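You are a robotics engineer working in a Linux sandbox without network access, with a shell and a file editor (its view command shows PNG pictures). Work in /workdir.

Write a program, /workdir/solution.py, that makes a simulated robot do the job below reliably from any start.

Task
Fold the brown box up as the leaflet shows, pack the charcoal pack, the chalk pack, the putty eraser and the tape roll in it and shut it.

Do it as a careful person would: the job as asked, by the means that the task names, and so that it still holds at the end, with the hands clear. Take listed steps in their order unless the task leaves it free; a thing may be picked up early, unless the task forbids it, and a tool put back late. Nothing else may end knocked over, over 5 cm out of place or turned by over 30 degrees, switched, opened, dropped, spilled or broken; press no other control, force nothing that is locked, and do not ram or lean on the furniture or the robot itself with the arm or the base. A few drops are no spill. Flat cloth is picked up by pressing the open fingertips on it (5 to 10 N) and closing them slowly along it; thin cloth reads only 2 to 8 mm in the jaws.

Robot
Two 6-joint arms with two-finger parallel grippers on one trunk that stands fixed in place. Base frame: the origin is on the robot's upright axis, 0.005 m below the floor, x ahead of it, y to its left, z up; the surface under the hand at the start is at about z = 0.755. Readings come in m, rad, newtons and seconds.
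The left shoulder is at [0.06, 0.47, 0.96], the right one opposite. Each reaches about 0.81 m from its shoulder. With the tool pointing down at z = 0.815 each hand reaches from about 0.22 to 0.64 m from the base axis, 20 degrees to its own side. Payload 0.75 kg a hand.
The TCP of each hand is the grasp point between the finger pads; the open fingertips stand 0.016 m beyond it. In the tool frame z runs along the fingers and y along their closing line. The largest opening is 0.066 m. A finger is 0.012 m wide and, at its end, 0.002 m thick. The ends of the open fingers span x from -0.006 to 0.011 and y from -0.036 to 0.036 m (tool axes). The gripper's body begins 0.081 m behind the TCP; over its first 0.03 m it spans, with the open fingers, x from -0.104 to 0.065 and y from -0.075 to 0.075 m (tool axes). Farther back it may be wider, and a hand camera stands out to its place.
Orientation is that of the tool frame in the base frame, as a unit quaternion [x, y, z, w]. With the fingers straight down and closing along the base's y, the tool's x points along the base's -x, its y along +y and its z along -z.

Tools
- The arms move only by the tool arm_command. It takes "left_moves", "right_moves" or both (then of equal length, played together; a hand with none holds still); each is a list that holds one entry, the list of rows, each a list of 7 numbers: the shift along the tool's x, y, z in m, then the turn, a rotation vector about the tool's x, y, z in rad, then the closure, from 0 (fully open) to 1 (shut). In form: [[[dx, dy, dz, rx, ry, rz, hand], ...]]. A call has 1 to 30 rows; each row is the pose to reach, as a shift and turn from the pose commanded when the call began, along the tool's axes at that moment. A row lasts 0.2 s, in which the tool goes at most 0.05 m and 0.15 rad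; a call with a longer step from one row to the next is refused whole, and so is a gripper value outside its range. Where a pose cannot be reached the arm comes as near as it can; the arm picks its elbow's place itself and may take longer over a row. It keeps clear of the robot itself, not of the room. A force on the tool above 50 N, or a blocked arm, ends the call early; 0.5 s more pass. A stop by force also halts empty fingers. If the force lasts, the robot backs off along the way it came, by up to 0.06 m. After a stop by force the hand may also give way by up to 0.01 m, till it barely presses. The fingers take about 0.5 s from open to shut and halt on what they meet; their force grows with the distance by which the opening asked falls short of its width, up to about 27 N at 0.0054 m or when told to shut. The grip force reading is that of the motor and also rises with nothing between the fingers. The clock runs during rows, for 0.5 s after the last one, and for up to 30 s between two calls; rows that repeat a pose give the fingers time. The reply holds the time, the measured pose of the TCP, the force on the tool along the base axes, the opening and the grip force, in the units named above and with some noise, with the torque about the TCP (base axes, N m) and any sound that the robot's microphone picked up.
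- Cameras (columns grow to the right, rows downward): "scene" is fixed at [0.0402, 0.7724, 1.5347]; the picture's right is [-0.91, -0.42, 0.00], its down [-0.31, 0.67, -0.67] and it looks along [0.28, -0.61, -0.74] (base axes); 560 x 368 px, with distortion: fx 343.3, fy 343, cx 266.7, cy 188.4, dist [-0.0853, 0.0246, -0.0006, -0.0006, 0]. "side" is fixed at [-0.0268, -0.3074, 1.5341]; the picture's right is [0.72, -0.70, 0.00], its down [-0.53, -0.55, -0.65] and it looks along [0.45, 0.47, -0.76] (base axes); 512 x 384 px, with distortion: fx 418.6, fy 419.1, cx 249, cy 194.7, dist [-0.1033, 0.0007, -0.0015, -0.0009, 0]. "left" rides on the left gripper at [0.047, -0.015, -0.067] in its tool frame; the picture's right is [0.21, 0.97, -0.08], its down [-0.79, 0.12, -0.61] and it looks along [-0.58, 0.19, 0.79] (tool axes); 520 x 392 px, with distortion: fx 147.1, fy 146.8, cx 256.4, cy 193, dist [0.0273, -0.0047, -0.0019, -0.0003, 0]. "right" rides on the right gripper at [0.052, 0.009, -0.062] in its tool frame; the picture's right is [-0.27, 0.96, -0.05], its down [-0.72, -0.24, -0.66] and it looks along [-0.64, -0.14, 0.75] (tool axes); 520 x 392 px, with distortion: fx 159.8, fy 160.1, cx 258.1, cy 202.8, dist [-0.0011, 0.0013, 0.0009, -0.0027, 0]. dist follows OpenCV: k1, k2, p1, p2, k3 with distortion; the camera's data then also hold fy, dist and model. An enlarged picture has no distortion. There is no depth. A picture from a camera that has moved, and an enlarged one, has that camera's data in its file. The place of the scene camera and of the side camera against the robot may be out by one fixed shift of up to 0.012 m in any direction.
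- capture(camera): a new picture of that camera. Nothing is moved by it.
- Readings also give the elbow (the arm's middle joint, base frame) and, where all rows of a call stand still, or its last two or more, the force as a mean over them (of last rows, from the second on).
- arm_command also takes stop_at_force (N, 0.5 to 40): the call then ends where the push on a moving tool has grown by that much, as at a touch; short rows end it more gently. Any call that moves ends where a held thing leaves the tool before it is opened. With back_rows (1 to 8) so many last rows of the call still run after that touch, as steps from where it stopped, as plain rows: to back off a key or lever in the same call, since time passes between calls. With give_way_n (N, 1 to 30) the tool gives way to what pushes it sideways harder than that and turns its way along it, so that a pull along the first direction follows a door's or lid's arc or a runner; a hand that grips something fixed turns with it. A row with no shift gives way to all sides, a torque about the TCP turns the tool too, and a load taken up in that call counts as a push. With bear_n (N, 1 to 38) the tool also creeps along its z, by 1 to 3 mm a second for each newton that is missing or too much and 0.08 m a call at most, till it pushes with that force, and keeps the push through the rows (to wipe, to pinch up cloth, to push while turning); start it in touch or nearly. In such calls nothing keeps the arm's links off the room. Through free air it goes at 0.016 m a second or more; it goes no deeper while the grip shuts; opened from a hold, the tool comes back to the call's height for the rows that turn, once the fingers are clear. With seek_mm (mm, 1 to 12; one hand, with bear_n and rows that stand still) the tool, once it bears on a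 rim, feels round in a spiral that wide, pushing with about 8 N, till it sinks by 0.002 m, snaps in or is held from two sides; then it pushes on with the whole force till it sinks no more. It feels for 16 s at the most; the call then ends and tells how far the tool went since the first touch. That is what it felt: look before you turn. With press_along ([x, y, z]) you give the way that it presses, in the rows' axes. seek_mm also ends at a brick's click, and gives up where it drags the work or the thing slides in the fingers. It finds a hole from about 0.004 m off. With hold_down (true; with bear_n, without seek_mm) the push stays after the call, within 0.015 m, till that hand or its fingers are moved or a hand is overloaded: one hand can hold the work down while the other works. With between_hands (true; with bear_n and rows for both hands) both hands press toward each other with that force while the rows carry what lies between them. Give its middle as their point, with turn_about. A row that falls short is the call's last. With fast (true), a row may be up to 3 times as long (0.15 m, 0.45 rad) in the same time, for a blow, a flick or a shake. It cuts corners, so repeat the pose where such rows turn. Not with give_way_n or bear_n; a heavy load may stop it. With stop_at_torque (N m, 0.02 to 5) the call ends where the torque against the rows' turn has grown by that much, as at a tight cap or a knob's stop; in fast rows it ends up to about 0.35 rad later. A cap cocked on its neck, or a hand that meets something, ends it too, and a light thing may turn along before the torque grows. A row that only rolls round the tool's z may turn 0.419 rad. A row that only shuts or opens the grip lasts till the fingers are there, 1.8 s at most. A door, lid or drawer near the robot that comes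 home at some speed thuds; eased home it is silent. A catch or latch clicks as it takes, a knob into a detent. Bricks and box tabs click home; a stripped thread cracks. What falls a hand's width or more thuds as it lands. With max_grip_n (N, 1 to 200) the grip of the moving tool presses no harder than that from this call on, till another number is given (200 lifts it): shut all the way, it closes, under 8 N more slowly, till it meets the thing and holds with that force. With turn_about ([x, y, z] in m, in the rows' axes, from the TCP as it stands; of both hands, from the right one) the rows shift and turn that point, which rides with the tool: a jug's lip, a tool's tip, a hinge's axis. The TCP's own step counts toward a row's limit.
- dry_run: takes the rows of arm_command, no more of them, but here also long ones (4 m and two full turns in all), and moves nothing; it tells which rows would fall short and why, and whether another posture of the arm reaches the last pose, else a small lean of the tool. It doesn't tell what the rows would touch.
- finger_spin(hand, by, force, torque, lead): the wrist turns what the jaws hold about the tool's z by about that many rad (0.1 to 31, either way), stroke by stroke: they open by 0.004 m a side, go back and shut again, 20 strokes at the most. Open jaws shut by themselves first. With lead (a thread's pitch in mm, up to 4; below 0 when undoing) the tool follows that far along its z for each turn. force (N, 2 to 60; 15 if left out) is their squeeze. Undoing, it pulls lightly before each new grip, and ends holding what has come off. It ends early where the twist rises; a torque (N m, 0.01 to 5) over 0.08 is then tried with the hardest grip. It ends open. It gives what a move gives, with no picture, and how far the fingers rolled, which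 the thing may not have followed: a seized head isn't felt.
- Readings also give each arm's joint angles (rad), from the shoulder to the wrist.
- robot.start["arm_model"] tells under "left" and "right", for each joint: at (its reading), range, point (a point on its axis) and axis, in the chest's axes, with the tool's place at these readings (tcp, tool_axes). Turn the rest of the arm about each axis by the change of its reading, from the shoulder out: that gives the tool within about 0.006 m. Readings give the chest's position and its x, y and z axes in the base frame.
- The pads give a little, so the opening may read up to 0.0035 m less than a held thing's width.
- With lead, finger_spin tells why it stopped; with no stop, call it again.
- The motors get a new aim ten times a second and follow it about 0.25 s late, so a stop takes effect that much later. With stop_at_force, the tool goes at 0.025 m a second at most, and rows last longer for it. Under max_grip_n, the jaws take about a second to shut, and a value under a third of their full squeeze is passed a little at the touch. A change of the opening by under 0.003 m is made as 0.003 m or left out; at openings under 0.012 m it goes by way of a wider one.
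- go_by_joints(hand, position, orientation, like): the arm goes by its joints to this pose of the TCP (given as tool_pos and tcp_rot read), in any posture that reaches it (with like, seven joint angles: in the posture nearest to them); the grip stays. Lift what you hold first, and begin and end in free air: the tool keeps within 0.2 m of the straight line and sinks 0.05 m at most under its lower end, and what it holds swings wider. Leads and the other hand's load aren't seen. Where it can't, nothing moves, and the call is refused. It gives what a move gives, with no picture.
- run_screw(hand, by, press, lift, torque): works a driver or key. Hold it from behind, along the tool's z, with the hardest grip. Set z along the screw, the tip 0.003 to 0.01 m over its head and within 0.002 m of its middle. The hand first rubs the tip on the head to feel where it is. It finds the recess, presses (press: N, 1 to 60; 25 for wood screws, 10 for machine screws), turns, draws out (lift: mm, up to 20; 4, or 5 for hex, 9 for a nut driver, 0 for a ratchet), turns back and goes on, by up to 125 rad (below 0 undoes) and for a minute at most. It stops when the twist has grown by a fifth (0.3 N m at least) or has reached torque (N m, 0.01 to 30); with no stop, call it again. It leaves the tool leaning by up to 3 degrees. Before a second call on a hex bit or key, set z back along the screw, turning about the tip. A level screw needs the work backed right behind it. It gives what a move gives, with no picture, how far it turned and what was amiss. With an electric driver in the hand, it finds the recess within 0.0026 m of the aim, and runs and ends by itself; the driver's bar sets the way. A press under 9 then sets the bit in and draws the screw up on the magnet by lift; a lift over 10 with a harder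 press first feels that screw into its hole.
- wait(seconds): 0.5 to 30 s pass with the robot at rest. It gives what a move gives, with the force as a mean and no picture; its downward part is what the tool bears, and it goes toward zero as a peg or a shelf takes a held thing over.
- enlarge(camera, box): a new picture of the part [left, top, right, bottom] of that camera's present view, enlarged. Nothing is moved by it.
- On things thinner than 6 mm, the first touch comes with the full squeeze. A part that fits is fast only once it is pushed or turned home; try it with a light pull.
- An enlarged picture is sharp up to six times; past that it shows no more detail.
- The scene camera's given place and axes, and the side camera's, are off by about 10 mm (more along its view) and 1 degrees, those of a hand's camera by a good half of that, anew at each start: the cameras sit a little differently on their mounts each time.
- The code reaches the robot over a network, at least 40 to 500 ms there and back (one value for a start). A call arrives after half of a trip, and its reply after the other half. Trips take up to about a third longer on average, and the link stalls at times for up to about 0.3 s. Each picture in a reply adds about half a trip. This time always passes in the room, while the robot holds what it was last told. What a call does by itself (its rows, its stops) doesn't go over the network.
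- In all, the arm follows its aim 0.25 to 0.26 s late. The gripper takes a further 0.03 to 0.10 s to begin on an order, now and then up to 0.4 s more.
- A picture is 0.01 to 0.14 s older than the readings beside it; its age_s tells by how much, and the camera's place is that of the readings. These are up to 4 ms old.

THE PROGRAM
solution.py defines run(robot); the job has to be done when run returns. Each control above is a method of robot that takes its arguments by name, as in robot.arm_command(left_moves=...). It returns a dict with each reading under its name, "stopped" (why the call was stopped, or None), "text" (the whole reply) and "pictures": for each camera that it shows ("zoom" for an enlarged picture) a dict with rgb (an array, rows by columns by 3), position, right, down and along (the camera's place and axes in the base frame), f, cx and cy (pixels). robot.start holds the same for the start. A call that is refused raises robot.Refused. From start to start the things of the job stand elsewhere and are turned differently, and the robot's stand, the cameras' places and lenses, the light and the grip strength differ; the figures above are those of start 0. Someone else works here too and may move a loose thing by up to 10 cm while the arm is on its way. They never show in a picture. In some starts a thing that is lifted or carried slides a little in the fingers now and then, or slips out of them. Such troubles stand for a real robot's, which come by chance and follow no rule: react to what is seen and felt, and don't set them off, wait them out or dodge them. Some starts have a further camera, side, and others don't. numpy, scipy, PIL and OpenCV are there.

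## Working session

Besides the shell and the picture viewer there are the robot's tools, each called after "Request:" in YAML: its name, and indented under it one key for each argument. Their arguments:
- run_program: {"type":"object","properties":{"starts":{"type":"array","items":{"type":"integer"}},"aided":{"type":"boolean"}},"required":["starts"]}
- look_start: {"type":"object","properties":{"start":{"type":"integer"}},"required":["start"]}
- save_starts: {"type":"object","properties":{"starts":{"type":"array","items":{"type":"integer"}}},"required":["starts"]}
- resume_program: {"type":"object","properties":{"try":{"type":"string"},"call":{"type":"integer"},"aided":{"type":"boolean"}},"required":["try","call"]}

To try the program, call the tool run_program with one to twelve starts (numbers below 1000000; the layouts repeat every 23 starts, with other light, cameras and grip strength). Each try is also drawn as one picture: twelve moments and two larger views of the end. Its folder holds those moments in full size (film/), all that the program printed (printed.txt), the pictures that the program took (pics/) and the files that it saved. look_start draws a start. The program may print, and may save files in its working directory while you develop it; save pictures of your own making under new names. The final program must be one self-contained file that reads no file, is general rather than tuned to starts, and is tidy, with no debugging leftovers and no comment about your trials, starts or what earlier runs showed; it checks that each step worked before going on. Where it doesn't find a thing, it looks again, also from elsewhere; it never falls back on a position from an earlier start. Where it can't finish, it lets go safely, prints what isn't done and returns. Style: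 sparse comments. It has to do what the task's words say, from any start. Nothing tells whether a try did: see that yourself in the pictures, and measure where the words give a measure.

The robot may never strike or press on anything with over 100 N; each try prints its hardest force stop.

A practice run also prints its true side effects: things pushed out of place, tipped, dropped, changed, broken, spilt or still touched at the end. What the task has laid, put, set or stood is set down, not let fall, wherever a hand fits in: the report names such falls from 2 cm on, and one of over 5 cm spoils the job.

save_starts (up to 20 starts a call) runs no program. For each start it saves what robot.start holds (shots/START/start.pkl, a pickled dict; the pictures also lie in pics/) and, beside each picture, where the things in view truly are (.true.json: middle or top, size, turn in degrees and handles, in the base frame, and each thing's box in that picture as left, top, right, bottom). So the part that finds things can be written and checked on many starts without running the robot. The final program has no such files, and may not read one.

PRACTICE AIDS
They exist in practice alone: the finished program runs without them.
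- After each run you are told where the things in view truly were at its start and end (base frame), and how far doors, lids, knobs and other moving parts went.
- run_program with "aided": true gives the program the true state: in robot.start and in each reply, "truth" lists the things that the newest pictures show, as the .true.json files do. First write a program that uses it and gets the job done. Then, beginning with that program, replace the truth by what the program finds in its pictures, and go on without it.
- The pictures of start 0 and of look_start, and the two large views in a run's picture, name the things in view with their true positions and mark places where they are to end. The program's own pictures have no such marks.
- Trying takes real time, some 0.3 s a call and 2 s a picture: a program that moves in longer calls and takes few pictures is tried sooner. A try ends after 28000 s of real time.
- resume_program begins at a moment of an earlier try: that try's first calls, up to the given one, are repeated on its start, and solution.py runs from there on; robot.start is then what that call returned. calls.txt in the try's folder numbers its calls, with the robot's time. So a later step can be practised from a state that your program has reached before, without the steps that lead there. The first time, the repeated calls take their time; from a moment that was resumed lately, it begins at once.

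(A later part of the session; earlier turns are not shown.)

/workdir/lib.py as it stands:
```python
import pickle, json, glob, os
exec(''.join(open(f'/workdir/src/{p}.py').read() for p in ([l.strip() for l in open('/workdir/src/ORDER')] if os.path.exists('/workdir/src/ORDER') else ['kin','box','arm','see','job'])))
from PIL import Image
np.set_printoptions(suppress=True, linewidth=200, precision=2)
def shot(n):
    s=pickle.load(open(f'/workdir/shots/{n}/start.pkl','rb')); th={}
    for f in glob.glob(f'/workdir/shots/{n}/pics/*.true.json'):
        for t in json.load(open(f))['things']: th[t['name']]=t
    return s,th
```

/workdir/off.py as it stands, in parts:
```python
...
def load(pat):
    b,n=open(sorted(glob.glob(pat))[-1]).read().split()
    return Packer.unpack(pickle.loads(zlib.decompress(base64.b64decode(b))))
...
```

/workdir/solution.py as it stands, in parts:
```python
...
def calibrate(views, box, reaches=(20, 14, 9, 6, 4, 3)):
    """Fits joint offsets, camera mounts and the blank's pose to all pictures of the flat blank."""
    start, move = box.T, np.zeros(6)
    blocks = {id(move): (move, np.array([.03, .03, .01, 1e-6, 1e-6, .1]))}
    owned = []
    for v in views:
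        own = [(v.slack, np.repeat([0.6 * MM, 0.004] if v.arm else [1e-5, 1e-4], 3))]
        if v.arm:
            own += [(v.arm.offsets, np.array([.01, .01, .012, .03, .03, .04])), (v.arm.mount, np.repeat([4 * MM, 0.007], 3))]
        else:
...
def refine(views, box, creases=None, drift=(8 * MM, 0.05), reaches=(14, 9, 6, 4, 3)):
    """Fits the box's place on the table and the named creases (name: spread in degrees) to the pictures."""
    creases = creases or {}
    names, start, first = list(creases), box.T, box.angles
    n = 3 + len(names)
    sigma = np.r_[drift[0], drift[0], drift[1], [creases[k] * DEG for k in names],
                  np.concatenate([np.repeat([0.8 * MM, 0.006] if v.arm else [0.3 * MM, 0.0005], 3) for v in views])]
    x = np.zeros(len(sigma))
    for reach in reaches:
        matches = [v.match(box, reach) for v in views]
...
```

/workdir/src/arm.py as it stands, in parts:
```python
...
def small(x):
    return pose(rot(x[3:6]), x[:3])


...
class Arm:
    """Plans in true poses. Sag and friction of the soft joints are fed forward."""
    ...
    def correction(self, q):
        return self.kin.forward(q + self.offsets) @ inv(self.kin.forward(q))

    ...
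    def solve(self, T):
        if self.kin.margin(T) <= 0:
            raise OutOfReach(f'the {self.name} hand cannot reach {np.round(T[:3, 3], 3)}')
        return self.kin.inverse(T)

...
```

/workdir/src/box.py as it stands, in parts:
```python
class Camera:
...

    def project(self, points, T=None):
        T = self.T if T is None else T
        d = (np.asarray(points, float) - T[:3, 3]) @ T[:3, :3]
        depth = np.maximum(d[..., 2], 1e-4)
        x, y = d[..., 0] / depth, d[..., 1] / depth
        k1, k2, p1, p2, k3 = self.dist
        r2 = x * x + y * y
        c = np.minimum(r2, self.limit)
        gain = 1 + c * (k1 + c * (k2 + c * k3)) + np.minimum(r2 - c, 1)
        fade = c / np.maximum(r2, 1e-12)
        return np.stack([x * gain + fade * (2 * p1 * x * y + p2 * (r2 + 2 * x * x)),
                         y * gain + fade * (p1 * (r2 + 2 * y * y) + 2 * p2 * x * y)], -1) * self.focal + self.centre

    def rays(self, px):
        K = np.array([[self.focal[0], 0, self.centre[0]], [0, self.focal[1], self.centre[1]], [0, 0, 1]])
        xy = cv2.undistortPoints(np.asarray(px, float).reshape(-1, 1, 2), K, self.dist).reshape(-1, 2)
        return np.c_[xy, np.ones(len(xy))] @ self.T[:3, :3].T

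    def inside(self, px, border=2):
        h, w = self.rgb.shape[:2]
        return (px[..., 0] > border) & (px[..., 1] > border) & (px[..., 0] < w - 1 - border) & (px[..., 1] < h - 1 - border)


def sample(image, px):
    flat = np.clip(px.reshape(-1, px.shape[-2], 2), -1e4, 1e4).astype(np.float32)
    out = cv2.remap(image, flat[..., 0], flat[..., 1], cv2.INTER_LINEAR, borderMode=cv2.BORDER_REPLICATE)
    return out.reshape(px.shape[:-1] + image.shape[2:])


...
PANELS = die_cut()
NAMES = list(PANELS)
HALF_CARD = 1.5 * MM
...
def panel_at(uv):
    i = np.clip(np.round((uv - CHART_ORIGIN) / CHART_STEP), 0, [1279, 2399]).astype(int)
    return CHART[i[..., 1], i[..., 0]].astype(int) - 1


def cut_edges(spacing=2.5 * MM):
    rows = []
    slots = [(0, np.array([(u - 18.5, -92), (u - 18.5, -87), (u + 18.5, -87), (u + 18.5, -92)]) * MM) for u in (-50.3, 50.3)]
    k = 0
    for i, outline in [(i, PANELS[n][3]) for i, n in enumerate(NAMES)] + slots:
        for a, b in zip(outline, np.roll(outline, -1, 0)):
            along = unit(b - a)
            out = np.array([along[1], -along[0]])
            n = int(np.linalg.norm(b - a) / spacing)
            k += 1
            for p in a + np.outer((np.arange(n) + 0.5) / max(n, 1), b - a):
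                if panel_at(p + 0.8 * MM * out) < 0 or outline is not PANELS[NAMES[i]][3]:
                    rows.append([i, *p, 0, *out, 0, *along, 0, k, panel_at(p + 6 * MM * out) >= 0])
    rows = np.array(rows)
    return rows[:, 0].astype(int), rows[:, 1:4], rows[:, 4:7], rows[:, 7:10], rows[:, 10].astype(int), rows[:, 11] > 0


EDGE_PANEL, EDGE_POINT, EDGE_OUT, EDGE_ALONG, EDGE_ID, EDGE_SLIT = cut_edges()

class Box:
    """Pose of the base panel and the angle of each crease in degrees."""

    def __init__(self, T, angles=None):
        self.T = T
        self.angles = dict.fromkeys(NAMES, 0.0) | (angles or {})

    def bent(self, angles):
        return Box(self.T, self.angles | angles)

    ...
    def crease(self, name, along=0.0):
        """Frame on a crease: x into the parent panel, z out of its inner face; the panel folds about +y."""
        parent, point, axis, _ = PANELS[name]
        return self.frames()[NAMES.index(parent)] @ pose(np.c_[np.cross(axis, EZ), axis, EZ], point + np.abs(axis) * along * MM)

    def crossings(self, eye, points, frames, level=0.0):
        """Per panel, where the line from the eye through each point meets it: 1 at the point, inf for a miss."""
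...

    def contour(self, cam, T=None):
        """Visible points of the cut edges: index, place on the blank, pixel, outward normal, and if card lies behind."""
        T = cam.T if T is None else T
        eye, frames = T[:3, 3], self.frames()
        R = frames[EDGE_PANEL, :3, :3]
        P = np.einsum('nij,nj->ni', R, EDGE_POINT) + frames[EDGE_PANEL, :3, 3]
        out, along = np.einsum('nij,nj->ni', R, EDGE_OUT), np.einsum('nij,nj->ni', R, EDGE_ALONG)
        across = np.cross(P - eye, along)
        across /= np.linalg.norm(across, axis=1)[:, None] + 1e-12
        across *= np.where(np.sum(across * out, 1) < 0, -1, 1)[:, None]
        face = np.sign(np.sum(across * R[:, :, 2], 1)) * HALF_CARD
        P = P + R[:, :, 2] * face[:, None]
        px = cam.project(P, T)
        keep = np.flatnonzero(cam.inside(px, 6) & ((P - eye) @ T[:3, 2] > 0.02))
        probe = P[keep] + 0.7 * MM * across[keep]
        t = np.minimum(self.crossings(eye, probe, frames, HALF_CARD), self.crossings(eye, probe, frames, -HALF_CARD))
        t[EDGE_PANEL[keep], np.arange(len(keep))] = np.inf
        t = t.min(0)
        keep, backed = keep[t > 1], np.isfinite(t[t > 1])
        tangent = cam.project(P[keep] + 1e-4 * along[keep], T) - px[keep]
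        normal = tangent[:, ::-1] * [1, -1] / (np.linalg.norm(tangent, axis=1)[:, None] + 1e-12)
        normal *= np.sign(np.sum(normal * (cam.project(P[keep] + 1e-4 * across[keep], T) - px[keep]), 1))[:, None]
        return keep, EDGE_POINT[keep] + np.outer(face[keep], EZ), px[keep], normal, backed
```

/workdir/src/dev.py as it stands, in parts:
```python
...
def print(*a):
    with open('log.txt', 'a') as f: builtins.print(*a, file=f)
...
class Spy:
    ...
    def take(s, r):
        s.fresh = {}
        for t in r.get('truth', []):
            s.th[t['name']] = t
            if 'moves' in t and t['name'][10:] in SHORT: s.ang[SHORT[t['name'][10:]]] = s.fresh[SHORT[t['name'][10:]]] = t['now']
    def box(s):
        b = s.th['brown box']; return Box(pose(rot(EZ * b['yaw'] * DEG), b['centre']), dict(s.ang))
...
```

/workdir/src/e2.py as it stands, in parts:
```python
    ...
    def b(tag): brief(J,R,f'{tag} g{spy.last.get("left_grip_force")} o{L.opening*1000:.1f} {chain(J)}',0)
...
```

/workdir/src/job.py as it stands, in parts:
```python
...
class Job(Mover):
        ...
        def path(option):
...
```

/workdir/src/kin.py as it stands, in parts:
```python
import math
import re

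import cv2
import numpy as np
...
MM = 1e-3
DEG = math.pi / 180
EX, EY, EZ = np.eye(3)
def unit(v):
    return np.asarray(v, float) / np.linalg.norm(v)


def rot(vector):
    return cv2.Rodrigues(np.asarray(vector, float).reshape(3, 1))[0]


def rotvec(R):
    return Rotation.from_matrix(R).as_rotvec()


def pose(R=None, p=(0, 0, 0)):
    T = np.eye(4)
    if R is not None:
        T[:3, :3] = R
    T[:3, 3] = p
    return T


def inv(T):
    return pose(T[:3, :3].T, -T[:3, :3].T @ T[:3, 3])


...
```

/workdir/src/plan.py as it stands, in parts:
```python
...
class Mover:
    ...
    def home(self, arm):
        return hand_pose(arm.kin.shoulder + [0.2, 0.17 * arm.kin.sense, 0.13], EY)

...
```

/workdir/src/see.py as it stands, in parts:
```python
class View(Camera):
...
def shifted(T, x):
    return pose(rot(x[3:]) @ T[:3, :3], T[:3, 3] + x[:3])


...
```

View /workdir/v/a.png

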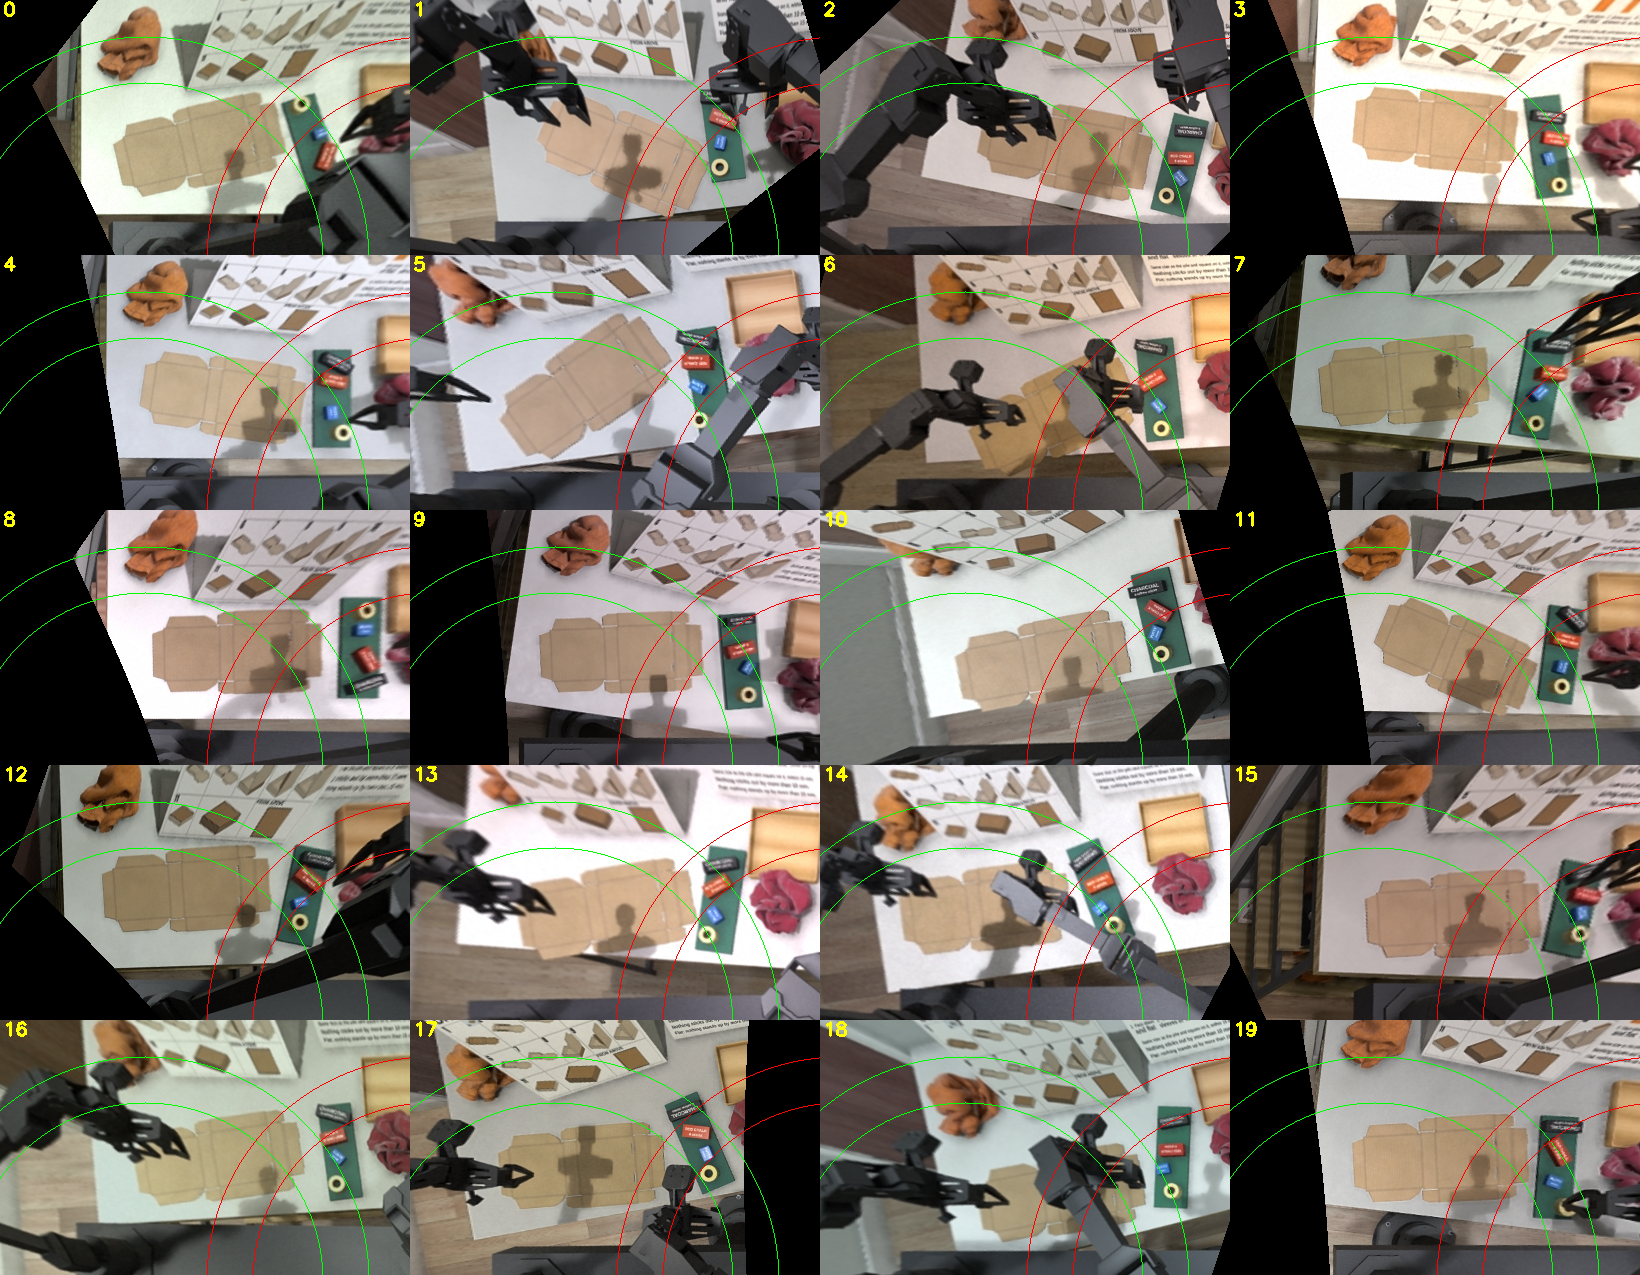

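```bash
cd /workdir
cat >> src/see.py <<'E'


def search(view, box, span, turn, step):
    """Tries shifts and turns of the box for the strongest card-to-table contrast along its outline."""
    index, local, _, _, backed = box.contour(view, framed=False)
    keep = np.flatnonzero(~backed & ~EDGE_SLIT[index])
    keep = keep[::1 + len(keep) // 110]
    frames, centre = box.frames()[EDGE_PANEL[index[keep]]], box.T[:3, 3]
    P = np.einsum('nij,nj->ni', frames[:, :3, :3], local[keep]) + frames[:, :3, 3] - centre
    out = np.einsum('nij,nj->ni', frames[:, :3, :3], EDGE_OUT[index[keep]]) * max(0.8 * step, 3 * MM)
    xs, ys = (np.arange(-round(s / step), round(s / step) + 1) * step for s in span)
    shifts = np.stack(np.meshgrid(xs, ys, [0.0]), -1).reshape(-1, 1, 3)
    warmth, best = view.log[..., 0] - view.log[..., 2], (-1.0, box)
    for yaw in np.arange(-round(turn / step / 4), round(turn / step / 4) + 1) * step * 4:
        px = view.project(np.vstack([P - out, P + out]) @ rot(EZ * yaw).T + centre + shifts)
        inner, outer = np.split(np.where(view.inside(px), sample(warmth, px), np.nan), 2, 1)
        score = np.nan_to_num(np.clip((inner - outer) / 0.15, -1, 1)).mean(1)
        if score.max() > best[0]:
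            best = score.max(), Box(shifted(box.T, np.r_[shifts[score.argmax(), 0], 0, 0, yaw]), box.angles)
    return best
E
python3 - <<'E'
s=open('/workdir/src/box.py').read()
s=s.replace("def contour(self, cam, T=None):","def contour(self, cam, framed=True):").replace("        T = cam.T if T is None else T\n        eye, frames = T[:3, 3], self.frames()","        eye, frames = cam.T[:3, 3], self.frames()")
s=s.replace("px = cam.project(P, T)\n        keep = np.flatnonzero(cam.inside(px, 6) & ((P - eye) @ T[:3, 2] > 0.02))","px = cam.project(P)\n        keep = np.flatnonzero(cam.inside(px, 6) | (not framed))")
s=s.replace("1e-4 * along[keep], T)","1e-4 * along[keep])").replace("1e-4 * across[keep], T)","1e-4 * across[keep])")
open('/workdir/src/box.py','w').write(s)
E
cat > t2.py <<'E'
from lib import *
import time
for n in range(20):
    s,th=shot(n); b=th['brown box']; o=''
    for cam in ('scene','left'):
        v=View(s['pictures'][cam],shift=np.zeros(6)); t=time.time()
        sc,B=search(v,Box(pose(None,[.45,.18,.752])),(.16,.28),55*DEG,14*MM)
        sc2,B=search(v,B,(.02,.02),5*DEG,5*MM)
        o+=f" {cam} {sc:.2f} {sc2:.2f} {((B.T[:2,3]-b['centre'][:2])*1000).round()} {rotvec(B.T[:3,:3])[2]/DEG-b['yaw']:.0f} {time.time()-t:.1f}s"
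    print(n,o,np.round(s['pictures']['scene']['position'],2))
E
python3 t2.py
```

```text
0  scene 0.97 0.86 [-9. -6.] -0 0.4s left 0.74 0.58 [10. 17.] -5 0.4s [0.04 0.77 1.53]
1  scene 0.85 0.79 [-10. -33.] 1 0.4s left 0.61 0.57 [-5. 13.] -0 0.4s [-0.   -0.18  1.54]
2  scene 0.81 0.80 [-8.  4.] 1 0.4s left 0.69 0.58 [-3. -5.] -1 0.4s [ 0.05 -0.4   1.61]
3  scene 0.90 0.76 [-23.  -2.] -0 0.4s left 0.80 0.59 [6. 8.] -3 0.4s [0.34 0.71 1.63]
4  scene 0.83 0.69 [11. -7.] 1 0.4s left 0.77 0.67 [ 2. 12.] 1 0.4s [0.31 0.73 1.53]
5  scene 0.91 0.55 [32. 52.] 0 0.4s left 0.91 0.92 [-1.  5.] -1 0.4s [ 0.07 -1.09  1.84]
6  scene 0.67 0.64 [9. 6.] 1 0.4s left 0.78 0.78 [ -9. -22.] 1 0.4s [ 0.22 -0.64  1.91]
7  scene 0.94 0.96 [ 24. -20.] -1 0.4s left 0.89 0.71 [ -4. -10.] 2 0.4s [0.1  0.97 1.42]
8  scene 0.94 0.84 [13. 24.] 0 0.4s left 0.71 0.50 [-5. -8.] -1 0.4s [0.19 0.75 1.36]
9  scene 0.88 0.62 [-7. -5.] 0 0.4s left 0.68 0.43 [25. -5.] -3 0.4s [0.41 0.78 1.54]
10  scene 0.92 0.78 [-7.  5.] 2 0.4s left 0.76 0.77 [ 2. -5.] -1 0.4s [ 0.68 -0.66  1.43]
11  scene 0.73 0.45 [14. 15.] 2 0.4s left 0.63 0.46 [-23.   6.] 0 0.4s [0.32 0.81 1.44]
12  scene 0.95 0.94 [13. 16.] -1 0.4s left 0.85 0.72 [ -1. -21.] 1 0.4s [0.01 0.78 1.48]
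13  scene 0.77 0.63 [-21.  38.] 1 0.4s left 0.68 0.50 [  3. -41.] -3 0.4s [ 0.03 -0.67  1.76]
14  scene 0.78 0.69 [ 1. 21.] 0 0.4s left 0.94 0.78 [-27. -12.] 2 0.4s [-0.05 -0.73  2.14]
15  scene 0.91 0.77 [ -6. -55.] -1 0.4s left 0.85 0.81 [ 4. 20.] 2 0.4s [-0.2   1.45  1.72]
16  scene 0.84 0.70 [44. -6.] -1 0.4s left 0.87 0.84 [ 3. 13.] 1 0.4s [-0.04 -0.6   1.76]
17  scene 0.89 0.84 [ 0. -6.] 0 0.4s left 0.71 0.61 [ 0. -1.] 5 0.4s [ 0.48 -0.32  1.6 ]
18  scene 0.69 0.53 [-24. -17.] 1 0.4s left 0.97 0.87 [-5. -3.] 1 0.4s [ 0.13 -0.8   1.76]
19  scene 0.96 0.87 [15.  8.] 0 0.4s left 0.80 0.75 [-4. 17.] -1 0.4s [0.36 0.75 1.59]
```

```bash
cd /workdir && ls runs/*/look*.pkl | tr '\n' ' '; cat > t2.py <<'E'
from lib import *
import sys
ims=[]
for f in ('runs/019_start2/'+sorted(os.path.basename(x) for x in glob.glob('runs/019_start2/look*'))[-1],'runs/024_start2/look0246.pkl','runs/024_start2/look0255.pkl'):
    d=pickle.load(open(f,'rb'))
    ims.append(np.hstack([cv2.resize(np.array(d['pics'][c]['rgb'],np.uint8),(520,392)) for c in ('left','right','scene')]))
    print({c:p['rgb'].shape for c,p in d['pics'].items()})
Image.fromarray(np.vstack(ims)).save('v/a.png')
E
python3 t2.py
```

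```text
runs/017_start2/look0043.pkl runs/017_start2/look0056.pkl runs/017_start2/look0069.pkl runs/017_start2/look0084.pkl runs/017_start2/look0100.pkl runs/017_start2/look0112.pkl runs/017_start2/look0125.pkl runs/017_start2/look0141.pkl runs/019_start2/look0165.pkl runs/019_start2/look0188.pkl runs/020_start2/look0204.pkl runs/020_start2/look0247.pkl runs/022_start2/look0220.pkl runs/022_start2/look0244.pkl runs/023_start2/look0215.pkl runs/023_start2/look0230.pkl runs/023_start2/look0248.pkl runs/023_start2/look0270.pkl runs/024_start2/look0246.pkl runs/024_start2/look0255.pkl runs/024_start2/look0274.pkl runs/025_start2/look0276.pkl runs/026_start2/look0206.pkl runs/026_start2/look0220.pkl runs/026_start2/look0236.pkl runs/026_start2/look0242.pkl runs/026_start2/look0271.pkl runs/027_start2/look0236.pkl runs/027_start2/look0242.pkl runs/028_start2/look0231.pkl runs/028_start2/look0259.pkl {'left': (392, 520, 3), 'right': (392, 520, 3), 'scene': (369, 560, 3), 'side': (384, 512, 3)}
{'left': (392, 520, 3), 'right': (392, 520, 3), 'scene': (369, 560, 3), 'side': (384, 512, 3)}
{'left': (392, 520, 3), 'right': (392, 520, 3), 'scene': (369, 560, 3), 'side': (384, 512, 3)}
```

View /workdir/v/a.png

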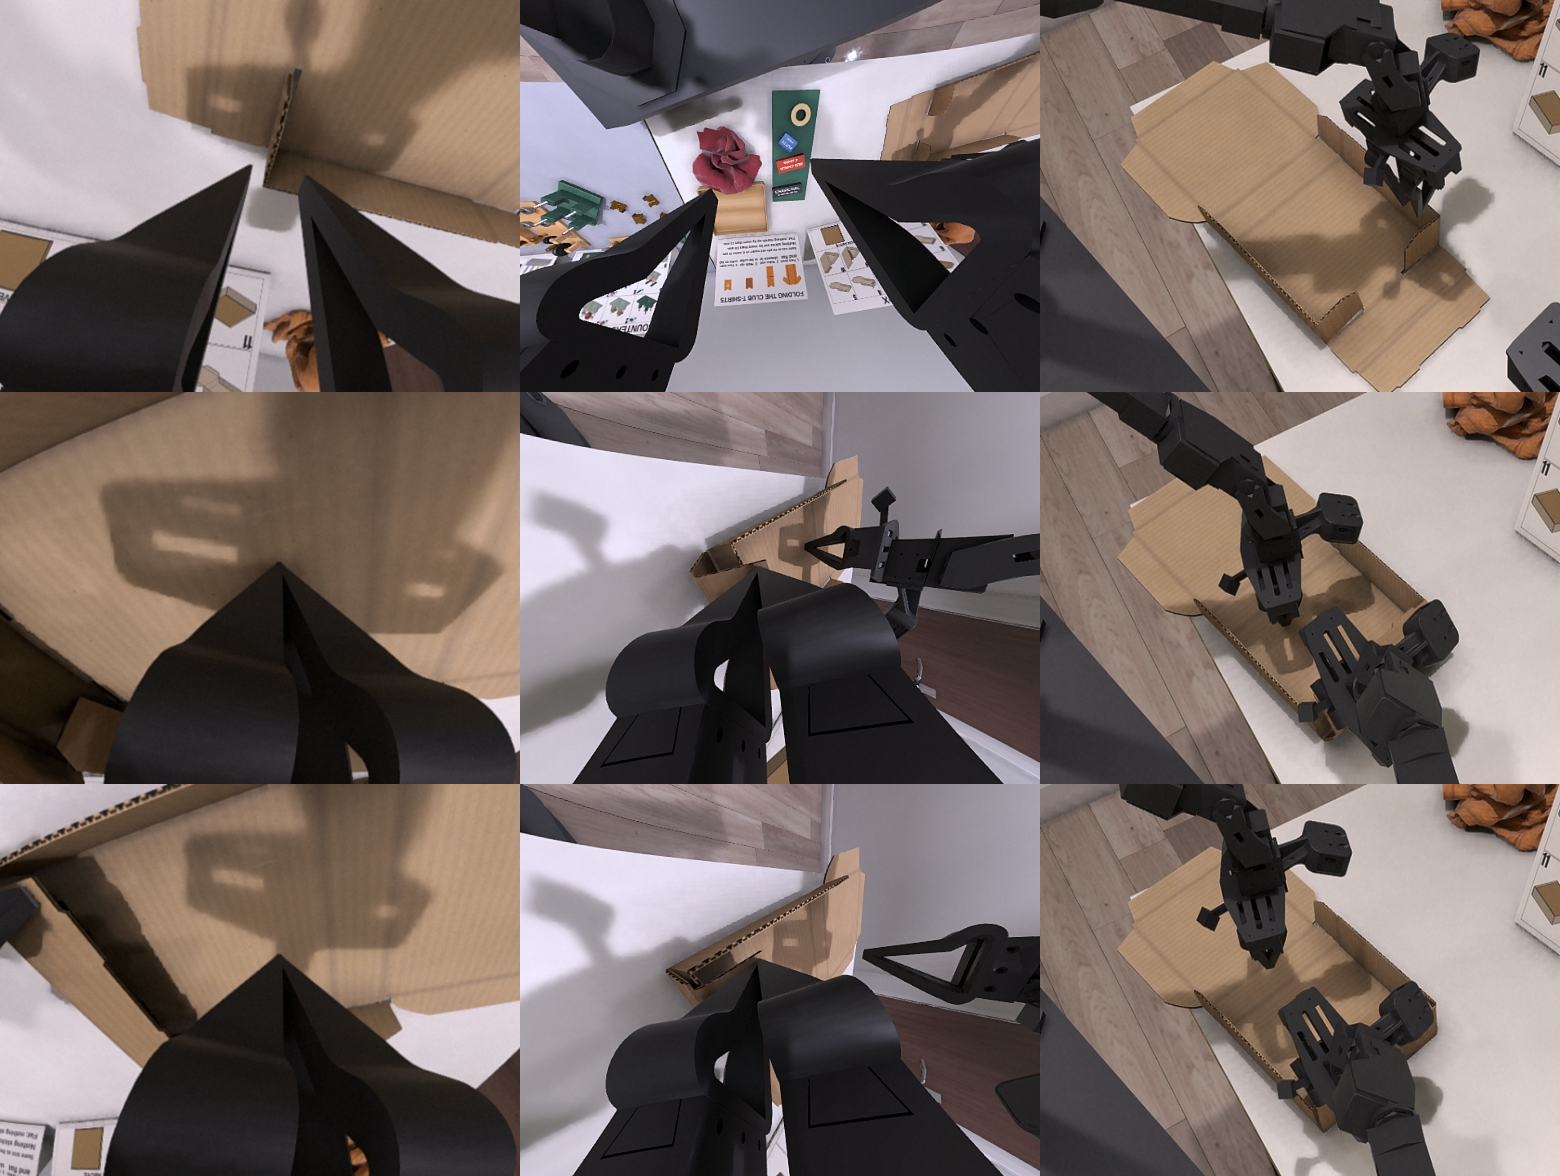

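```bash
cd /workdir && cp -r src src_ctx3 && python3 - <<'E'
s=open('/workdir/src/box.py').read()
a=s.index('def cut_edges'); b=s.index('class Box:')
s=s[:a]+'''def panel_edges(spacing=3 * MM):
    """Points on all edges: panel, place, outward and lengthwise direction, and if the edge is the panel's crease."""
    rows = []
    for i, (parent, _, _, outline) in enumerate(PANELS.values()):
        for a, b in zip(outline, np.roll(outline, -1, 0)):
            along = unit(b - a)
            out = np.array([along[1], -along[0]])
            n = int(np.linalg.norm(b - a) / spacing)
            for p in a + np.outer((np.arange(n) + 0.5) / max(n, 1), b - a):
                beyond = panel_at(p + 0.8 * MM * out)
                if beyond < 0 or NAMES[beyond] == parent:
                    rows.append([i, *p, 0, *out, 0, *along, 0, beyond >= 0])
    rows = np.array(rows)
    return rows[:, 0].astype(int), rows[:, 1:4], rows[:, 4:7], rows[:, 7:10], rows[:, 10] > 0


EDGE_PANEL, EDGE_POINT, EDGE_OUT, EDGE_ALONG, EDGE_CREASE = panel_edges()
Edges = namedtuple('Edges', 'part local px normal backed')


def placed(frames, points):
    return np.einsum('nij,nj->ni', frames[:, :3, :3], points) + frames[:, :3, 3]


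def units(vectors):
    return vectors / (np.linalg.norm(vectors, axis=-1, keepdims=True) + 1e-12)


'''+s[b:]
a=s.index('    def contour(')
s=s[:a]+'''    def rims(self, eye, chosen=slice(None)):
        """Edge points that the eye sees: panel, place on it, place in the room, outward step, if card lies behind."""
        frames, part = self.frames(), EDGE_PANEL[chosen]
        F = frames[part]
        P = placed(F, EDGE_POINT[chosen])
        out, along = (np.einsum('nij,nj->ni', F[:, :3, :3], d[chosen]) for d in (EDGE_OUT, EDGE_ALONG))
        across = units(np.cross(P - eye, along))
        across *= np.where(np.sum(across * out, 1) < 0, -1, 1)[:, None]
        own = np.einsum('nji,nj->ni', F[:, :3, :3], across)
        local = EDGE_POINT[chosen] + HALF_CARD * np.where(EDGE_CREASE[chosen, None], own, np.sign(own) * EZ)
        P = placed(F, local)
        probe = P + 0.7 * MM * across
        t = np.minimum(self.crossings(eye, probe, frames, HALF_CARD), self.crossings(eye, probe, frames, -HALF_CARD))
        t[part, np.arange(len(part))] = np.inf
        seen = t.min(0) > 1
        backed = np.isfinite(self.crossings(eye, P[seen] + 6 * MM * across[seen], frames).min(0))
        return part[seen], local[seen], P[seen], across[seen], along[seen], backed

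    def contour(self, cam, chosen=slice(None)):
        part, local, P, across, along, backed = self.rims(cam.T[:3, 3], chosen)
        px, normal = cam.edge(P, across, along)
        return Edges(*(a[cam.inside(px, 6)] for a in (part, local, px, normal, backed)))
'''
s=s.replace('''    def rays(self, px):''','''    def edge(self, points, across, along):
        px = self.project(points)
        normal = units(self.project(points + 1e-4 * along) - px)[:, ::-1] * [1, -1]
        return px, normal * np.sign(np.sum(normal * (self.project(points + 1e-4 * across) - px), 1))[:, None]

    def rays(self, px):''').replace('''    def project(self, points, T=None):
        T = self.T if T is None else T
        d = (np.asarray(points, float) - T[:3, 3]) @ T[:3, :3]''','''    def project(self, points):
        d = (np.asarray(points, float) - self.T[:3, 3]) @ self.T[:3, :3]''')
open('/workdir/src/box.py','w').write(s)
s=open('/workdir/src/kin.py').read()
s=s.replace("import re\n","import re\nfrom collections import namedtuple\n")
open('/workdir/src/kin.py','w').write(s)
E
cat > src/see.py <<'E'


def pick(edges, which):
    return Edges(*(a[which] for a in edges))


def shifted(T, x):
    return pose(rot(x[3:]) @ T[:3, :3], T[:3, 3] + x[:3])


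class View(Camera):
    def __init__(self, picture, mount, arm=None):
        super().__init__(picture)
        self.given, self.mount, self.arm = self.T, mount, arm
        self.q = arm.q.copy() if arm else None
        self.slack = np.zeros(6)
        self.place()

    def place(self):
        self.T = (self.arm.correction(self.q) if self.arm else pose()) @ self.given @ small(self.mount) @ small(self.slack)
        return self.T

    def responses(self, edges, reach):
        """Strength of a card edge at each pixel step along the normals, and whether the colours there suit one."""
        spots = edges.px[:, None] + np.arange(-reach - 5, reach + 6)[None, :, None] * edges.normal[:, None]
        log = sample(self.log, spots)
        red, blue, warmth = log[..., 0], np.exp(log[..., 2]), log[..., 0] - log[..., 2]
        rise = (blue[:, 6:-4] - blue[:, 4:-6]) / np.maximum(blue[:, 7:-3], blue[:, 3:-7])
        cools = np.maximum(warmth[:, :-10], warmth[:, 3:-7]) - warmth[:, 7:-3] > 0.1
        lit = red > math.log(85)
        backed = edges.backed[:, None]
        strength = np.where(backed, np.abs(red[:, 6:-4] - red[:, 4:-6]), rise)
        return strength, lit[:, :-10] & self.inside(spots[:, 5:-5], 4) & (strength > 0.06) & np.where(backed, lit[:, 10:], cools)

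    def match(self, edges, reach):
        if len(edges.px) == 0:
            return edges
        g, ok = self.responses(edges, reach)
        ok[:, [0, -1]] = False
        ok[:, 1:-1] &= (g[:, 1:-1] >= g[:, :-2]) & (g[:, 1:-1] > g[:, 2:])
        score = ok * np.minimum(g, 0.15) * np.exp(-0.5 * (np.arange(-reach, reach + 1) / reach) ** 2)
        i = np.flatnonzero(ok.any(1))
        j = score[i].argmax(1)
        a, b, c = g[i, j - 1], g[i, j], g[i, j + 1]
        shift = j - reach + 0.5 * (a - c) / np.minimum(a - 2 * b + c, -1e-6)
        return pick(edges, i)._replace(px=edges.px[i] + shift[:, None] * edges.normal[i])


def search(view, box, span, turn, step):
    """Tries shifts and turns of the box for the strongest card-to-table contrast along its outline."""
    _, _, P, across, _, backed = box.rims(view.T[:3, 3], slice(None, None, 6))
    centre = box.T[:3, 3]
    P, across = P[~backed] - centre, across[~backed] * max(0.7 * step, 3 * MM)
    xs, ys = (np.arange(-round(s / step), round(s / step) + 1) * step for s in span)
    shifts = np.stack(np.meshgrid(xs, ys, [0.0]), -1).reshape(-1, 1, 3)
    warmth, best = view.log[..., 0] - view.log[..., 2], (-1.0, box)
    for yaw in np.arange(-round(turn / step / 4), round(turn / step / 4) + 1) * step * 4:
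        px = view.project(np.vstack([P - across, P + across]) @ rot(EZ * yaw).T + centre + shifts)
        inner, outer = np.split(np.where(view.inside(px), sample(warmth, px), np.nan), 2, 1)
        score = np.nan_to_num(np.clip((inner - outer) / 0.15, -1, 1)).mean(1)
        if score.max() > best[0]:
            best = score.max(), Box(shifted(box.T, np.r_[shifts[score.argmax(), 0], 0, 0, yaw]), box.angles)
    return best


def adjust(views, matches, shape, unknowns, reach, rounds=3):
    """Gauss-Newton on matched edge points. unknowns: (array, spread) pairs on which shape() and the views' places depend."""
    sigma = np.concatenate([s for _, s in unknowns])
    starts = np.cumsum([0] + [len(s) for _, s in unknowns])

    def twists(place, arrays):
        base, out = np.linalg.inv(place()), np.zeros(place().shape[:-2] + (6, len(sigma)))
        for (x, _), first in zip(unknowns, starts):
            for k in range(len(x) if any(x is a for a in arrays) else 0):
                x[k] += 1e-6
                D = place() @ base / 1e-6
                x[k] -= 1e-6
                out[..., first + k] = np.concatenate([D[..., :3, 3], D[..., [2, 0, 1], [1, 2, 0]]], -1)
        place()
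        return out

    owned = [[v.slack, v.mount] + ([v.arm.offsets] if v.arm else []) for v in views]
    shaping = [x for x, _ in unknowns if not any(x is a for own in owned for a in own)]
    for _ in range(rounds):
        H = np.diag(sigma ** -2.0)
        b = np.concatenate([x for x, _ in unknowns]) / sigma ** 2
        frames, moves = shape().frames(), twists(lambda: shape().frames(), shaping)
        for view, own, m in zip(views, owned, matches):
            if len(m.px) < 8:
                continue
            P = placed(frames[m.part], m.local)
            px = view.project(P)
            r = np.sum((px - m.px) * m.normal, 1)
            g = np.stack([np.sum((view.project(P + 1e-6 * e) - px) * m.normal, 1) for e in np.eye(3)], 1) / 1e-6
            J = np.einsum('ni,nik->nk', np.c_[g, np.cross(P, g)], (moves - twists(view.place, own))[m.part])
            w = np.where(m.backed, 0.25, 1) / (1 + (4 * r / reach) ** 2) / max(4, min(reach, 10) ** 2 / 2)
            H += J.T @ (J * w[:, None])
            b += J.T @ (w * r)
        for (x, _), step in zip(unknowns, np.split(np.linalg.solve(H, b), starts[1:-1])):
            x -= step
        for view in views:
            view.place()


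def outline(view, box):
    edges = box.contour(view)
    return pick(edges, ~edges.backed)


def lone_match(view, box):
    """Finds the flat blank's outline in one picture whose place is only roughly known."""
    _, seen = search(view, box, (0.08, 0.08), 10 * DEG, 8 * MM)
    move = np.zeros(6)

    def shape():
        return Box(shifted(seen.T, move))

    for reach in (14, 9, 6, 4):
        match = view.match(outline(view, shape()), reach)
        adjust([view], [match], shape, [(move, np.array([.015, .015, .015, .05, .05, .05]))], reach)
    match = view.match(outline(view, shape()), 2)
    return pick(match, slice(None if len(match.px) > 60 else 0))


def calibrate(views, box):
    """Fits joint offsets, camera mounts and the blank's pose to all pictures of the flat blank."""
    move = np.zeros(6)

    def shape():
        return Box(shifted(box.T, move))

    unknowns = [(move, np.array([.04, .04, .012, 1e-6, 1e-6, .1]))]
    for v in views:
        if v.arm:
            unknowns += [(v.slack, np.repeat([0.6 * MM, 0.004], 3)), (v.mount, np.repeat([4 * MM, 0.007], 3)),
                         (v.arm.offsets, np.array([.01, .01, .012, .03, .03, .04]))]
        else:
            unknowns += [(v.mount, np.array([.008, .008, .014, .014, .014, .014]))]
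    unknowns = list({id(x): (x, s) for x, s in unknowns}.values())
    matches = [lone_match(v, box) for v in views]
    for reach in (200, 30, 8):
        adjust(views, matches, shape, unknowns, reach)
    for reach in (6, 4, 3):
        adjust(views, [v.match(outline(v, shape()), reach) for v in views], shape, unknowns, reach)
    return shape()


def carried_by(name):
    def above(n):
        return n is not None and (n == name or above(PANELS[n][0]))
    return np.array([above(n) for n in NAMES])


CARRIED = {name: carried_by(name) for name in NAMES}


def support(views, box, chosen):
    """How well the pictures bear out the chosen edge points: about +1 for each that is found, less for the others."""
    total = 0.0
    for view in views:
        edges = box.contour(view, chosen)
        if len(edges.px):
            g, ok = view.responses(edges, 1)
            total += np.sum(((np.minimum(g, 0.2) * ok).max(1) / 0.2 - 0.15) * np.where(edges.backed, 0.5, 1))
    return total


def scan(views, box, name, spread):
    chosen = np.flatnonzero(CARRIED[name][EDGE_PANEL])
    chosen = chosen[::1 + len(chosen) // 120]
    steps = np.arange(-3 * spread, 3 * spread + 1, 0.8 if name in ('back', 'lid') else 2.5)
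    options = [(box.bent({name: box.angles[name] + d}), (d / spread) ** 2) for d in steps if -8 < box.angles[name] + d < 175]
    return max(options, key=lambda o: support(views, o[0], chosen) - o[1])[0]


def refine(views, box, creases, reaches, drift=(8 * MM, 0.05), trusted=slice(None)):
    """Fits the box's place on the table and the named creases (name: spread in degrees) to the pictures."""
    move, bend = np.zeros(3), np.zeros(len(creases))

    def shape():
        return Box(shifted(box.T, np.r_[move[:2], 0, 0, 0, move[2]]), box.angles | {k: box.angles[k] + d / DEG for k, d in zip(creases, bend)})

    unknowns = [(move, np.array(drift)[[0, 0, 1]]), (bend, np.array(list(creases.values())) * DEG)]
    unknowns += [(v.slack, np.repeat([0.6 * MM, 0.004] if v.arm else [0.4 * MM, 0.0005], 3)) for v in views]
    for reach in reaches:
        edges = [shape().contour(v, trusted) for v in views]
        adjust(views, [v.match(pick(e, ~e.backed | (reach < 5)), reach) for v, e in zip(views, edges)], shape, unknowns, reach)
    return shape()
E
python3 - <<'E'
import pickle
S,log=pickle.load(open('/workdir/runs/004_start2/log.pkl','rb'))
print(log[0].keys(), sum('pic' in e for e in log))
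E
cat > t2.py <<'E'
from lib import *
import time
for n in (2,8,18):
    S,log=pickle.load(open(f'runs/004_start{n}/log.pkl','rb')); b=[t for t in S['truth'] if t['name']=='brown box'][0]
    arms={h:Arm(h,S) for h in ('left','right')}; views=[View(S['pictures']['scene'],np.zeros(6))]; cnt={'left':7,'right':4}
    for e in log:
        if 'pic' in e and cnt[e['h']]: cnt[e['h']]-=1; a=arms[e['h']]; a.take(e['r']); views.append(View(e['pic'],a.mount,a))
    t=time.time()
    sc,B=search(View(S['pictures']['left'],np.zeros(6)),Box(pose(None,[.45,.18,.752])),(.16,.28),55*DEG,14*MM)
    B=calibrate(views,B)
    print(n,sc,((B.T[:3,3]-b['centre'])*1000).round(1),rotvec(B.T[:3,:3])[2]/DEG-b['yaw'],time.time()-t,[f'{len(v.match(outline(v,B),2).px)}/{len(outline(v,B).px)}' for v in views])
E
python3 t2.py
```

```text
dict_keys(['h', 'q', 'q0', 'r', 'n', 'hold', 'dt', 'pic']) 66
2 0.67364067 [-0.7  1.1  0.4] 0.33971986465425097 2.22383451461792 ['426/529', '213/256', '235/269', '129/233', '237/356', '189/331', '145/242', '223/256', '125/127', '139/140', '257/357', '154/261']
8 0.72349375 [0.3 2.8 0.7] 0.39602615006672925 2.214172601699829 ['521/522', '176/203', '173/203', '200/298', '358/459', '378/518', '178/260', '198/223', '133/134', '147/147', '208/335', '90/215']
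18 0.9746965 [1.7 4.  0. ] 0.5329099841016021 2.231471300125122 ['346/523', '148/189', '158/185', '186/285', '317/344', '320/375', '189/253', '168/195', '274/386', '285/415', '222/307', '188/208']
```

```bash
cd /workdir && cat > t2.py <<'E'
from lib import *
tiles=[]
for n in range(20):
    s,th=shot(n); b=th['brown box']; best=None
    its=[th[k] for k in ('charcoal pack','chalk pack','putty eraser','tape roll') if k in th]
    c=np.mean([t['centre'] for t in its],0)
    v=Camera(s['pictures']['right']); p=v.project(c)
    im=cv2.getRectSubPix(v.rgb,(110,190),tuple(map(float,p)))
    tiles.append(cv2.resize(im,None,fx=1.5,fy=1.5,interpolation=cv2.INTER_CUBIC))
    if n<10: print(n,[(np.array(t['size'])*1000).astype(int).tolist() for t in its],[round((t['foot_top_z'][0]-b['foot_top_z'][0])*1000) for t in its])
Image.fromarray(np.vstack([np.hstack(tiles[i:i+10]) for i in (0,10)])).save('v/a.png')
print(th['tape roll']); print([t for k,t in th.items() if 'inside' in k or 'goal' in k])
E
python3 t2.py
```

```text
0 [[108, 35, 17], [88, 41, 17], [41, 32, 17], [50, 50, 18]] [7, 7, 7, 7]
1 [[112, 36, 18], [87, 41, 17], [42, 32, 18], [53, 53, 19]] [8, 8, 8, 8]
2 [[98, 32, 17], [81, 38, 18], [45, 35, 16], [49, 49, 18]] [8, 8, 8, 8]
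3 [[111, 36, 17], [85, 40, 18], [41, 32, 17], [48, 48, 18]] [8, 8, 8, 8]
4 [[105, 34, 19], [83, 39, 19], [46, 35, 17], [53, 53, 19]] [8, 8, 8, 8]
5 [[113, 37, 18], [87, 41, 17], [46, 35, 16], [50, 50, 20]] [8, 8, 8, 8]
6 [[101, 33, 17], [87, 41, 18], [44, 34, 17], [50, 50, 18]] [8, 8, 8, 8]
7 [[105, 34, 18], [80, 38, 19], [45, 35, 17], [48, 48, 18]] [7, 7, 7, 7]
8 [[110, 36, 19], [79, 37, 18], [47, 37, 17], [49, 49, 18]] [9, 9, 9, 9]
9 [[97, 31, 17], [89, 42, 18], [42, 32, 17], [51, 51, 18]] [8, 8, 8, 8]
{'name': 'tape roll', 'centre': [0.294, -0.124, 0.759], 'size': [0.056, 0.056, 0.019], 'yaw': -143.0, 'tilt': 0, 'foot_top_z': [0.749, 0.768], 'box': [123, 49, 162, 90]}
[{'name': 'brown box inside', 'top': [0.449, 0.174, 0.744], 'size': [0.156, 0.156], 'yaw': 3.0}]
```

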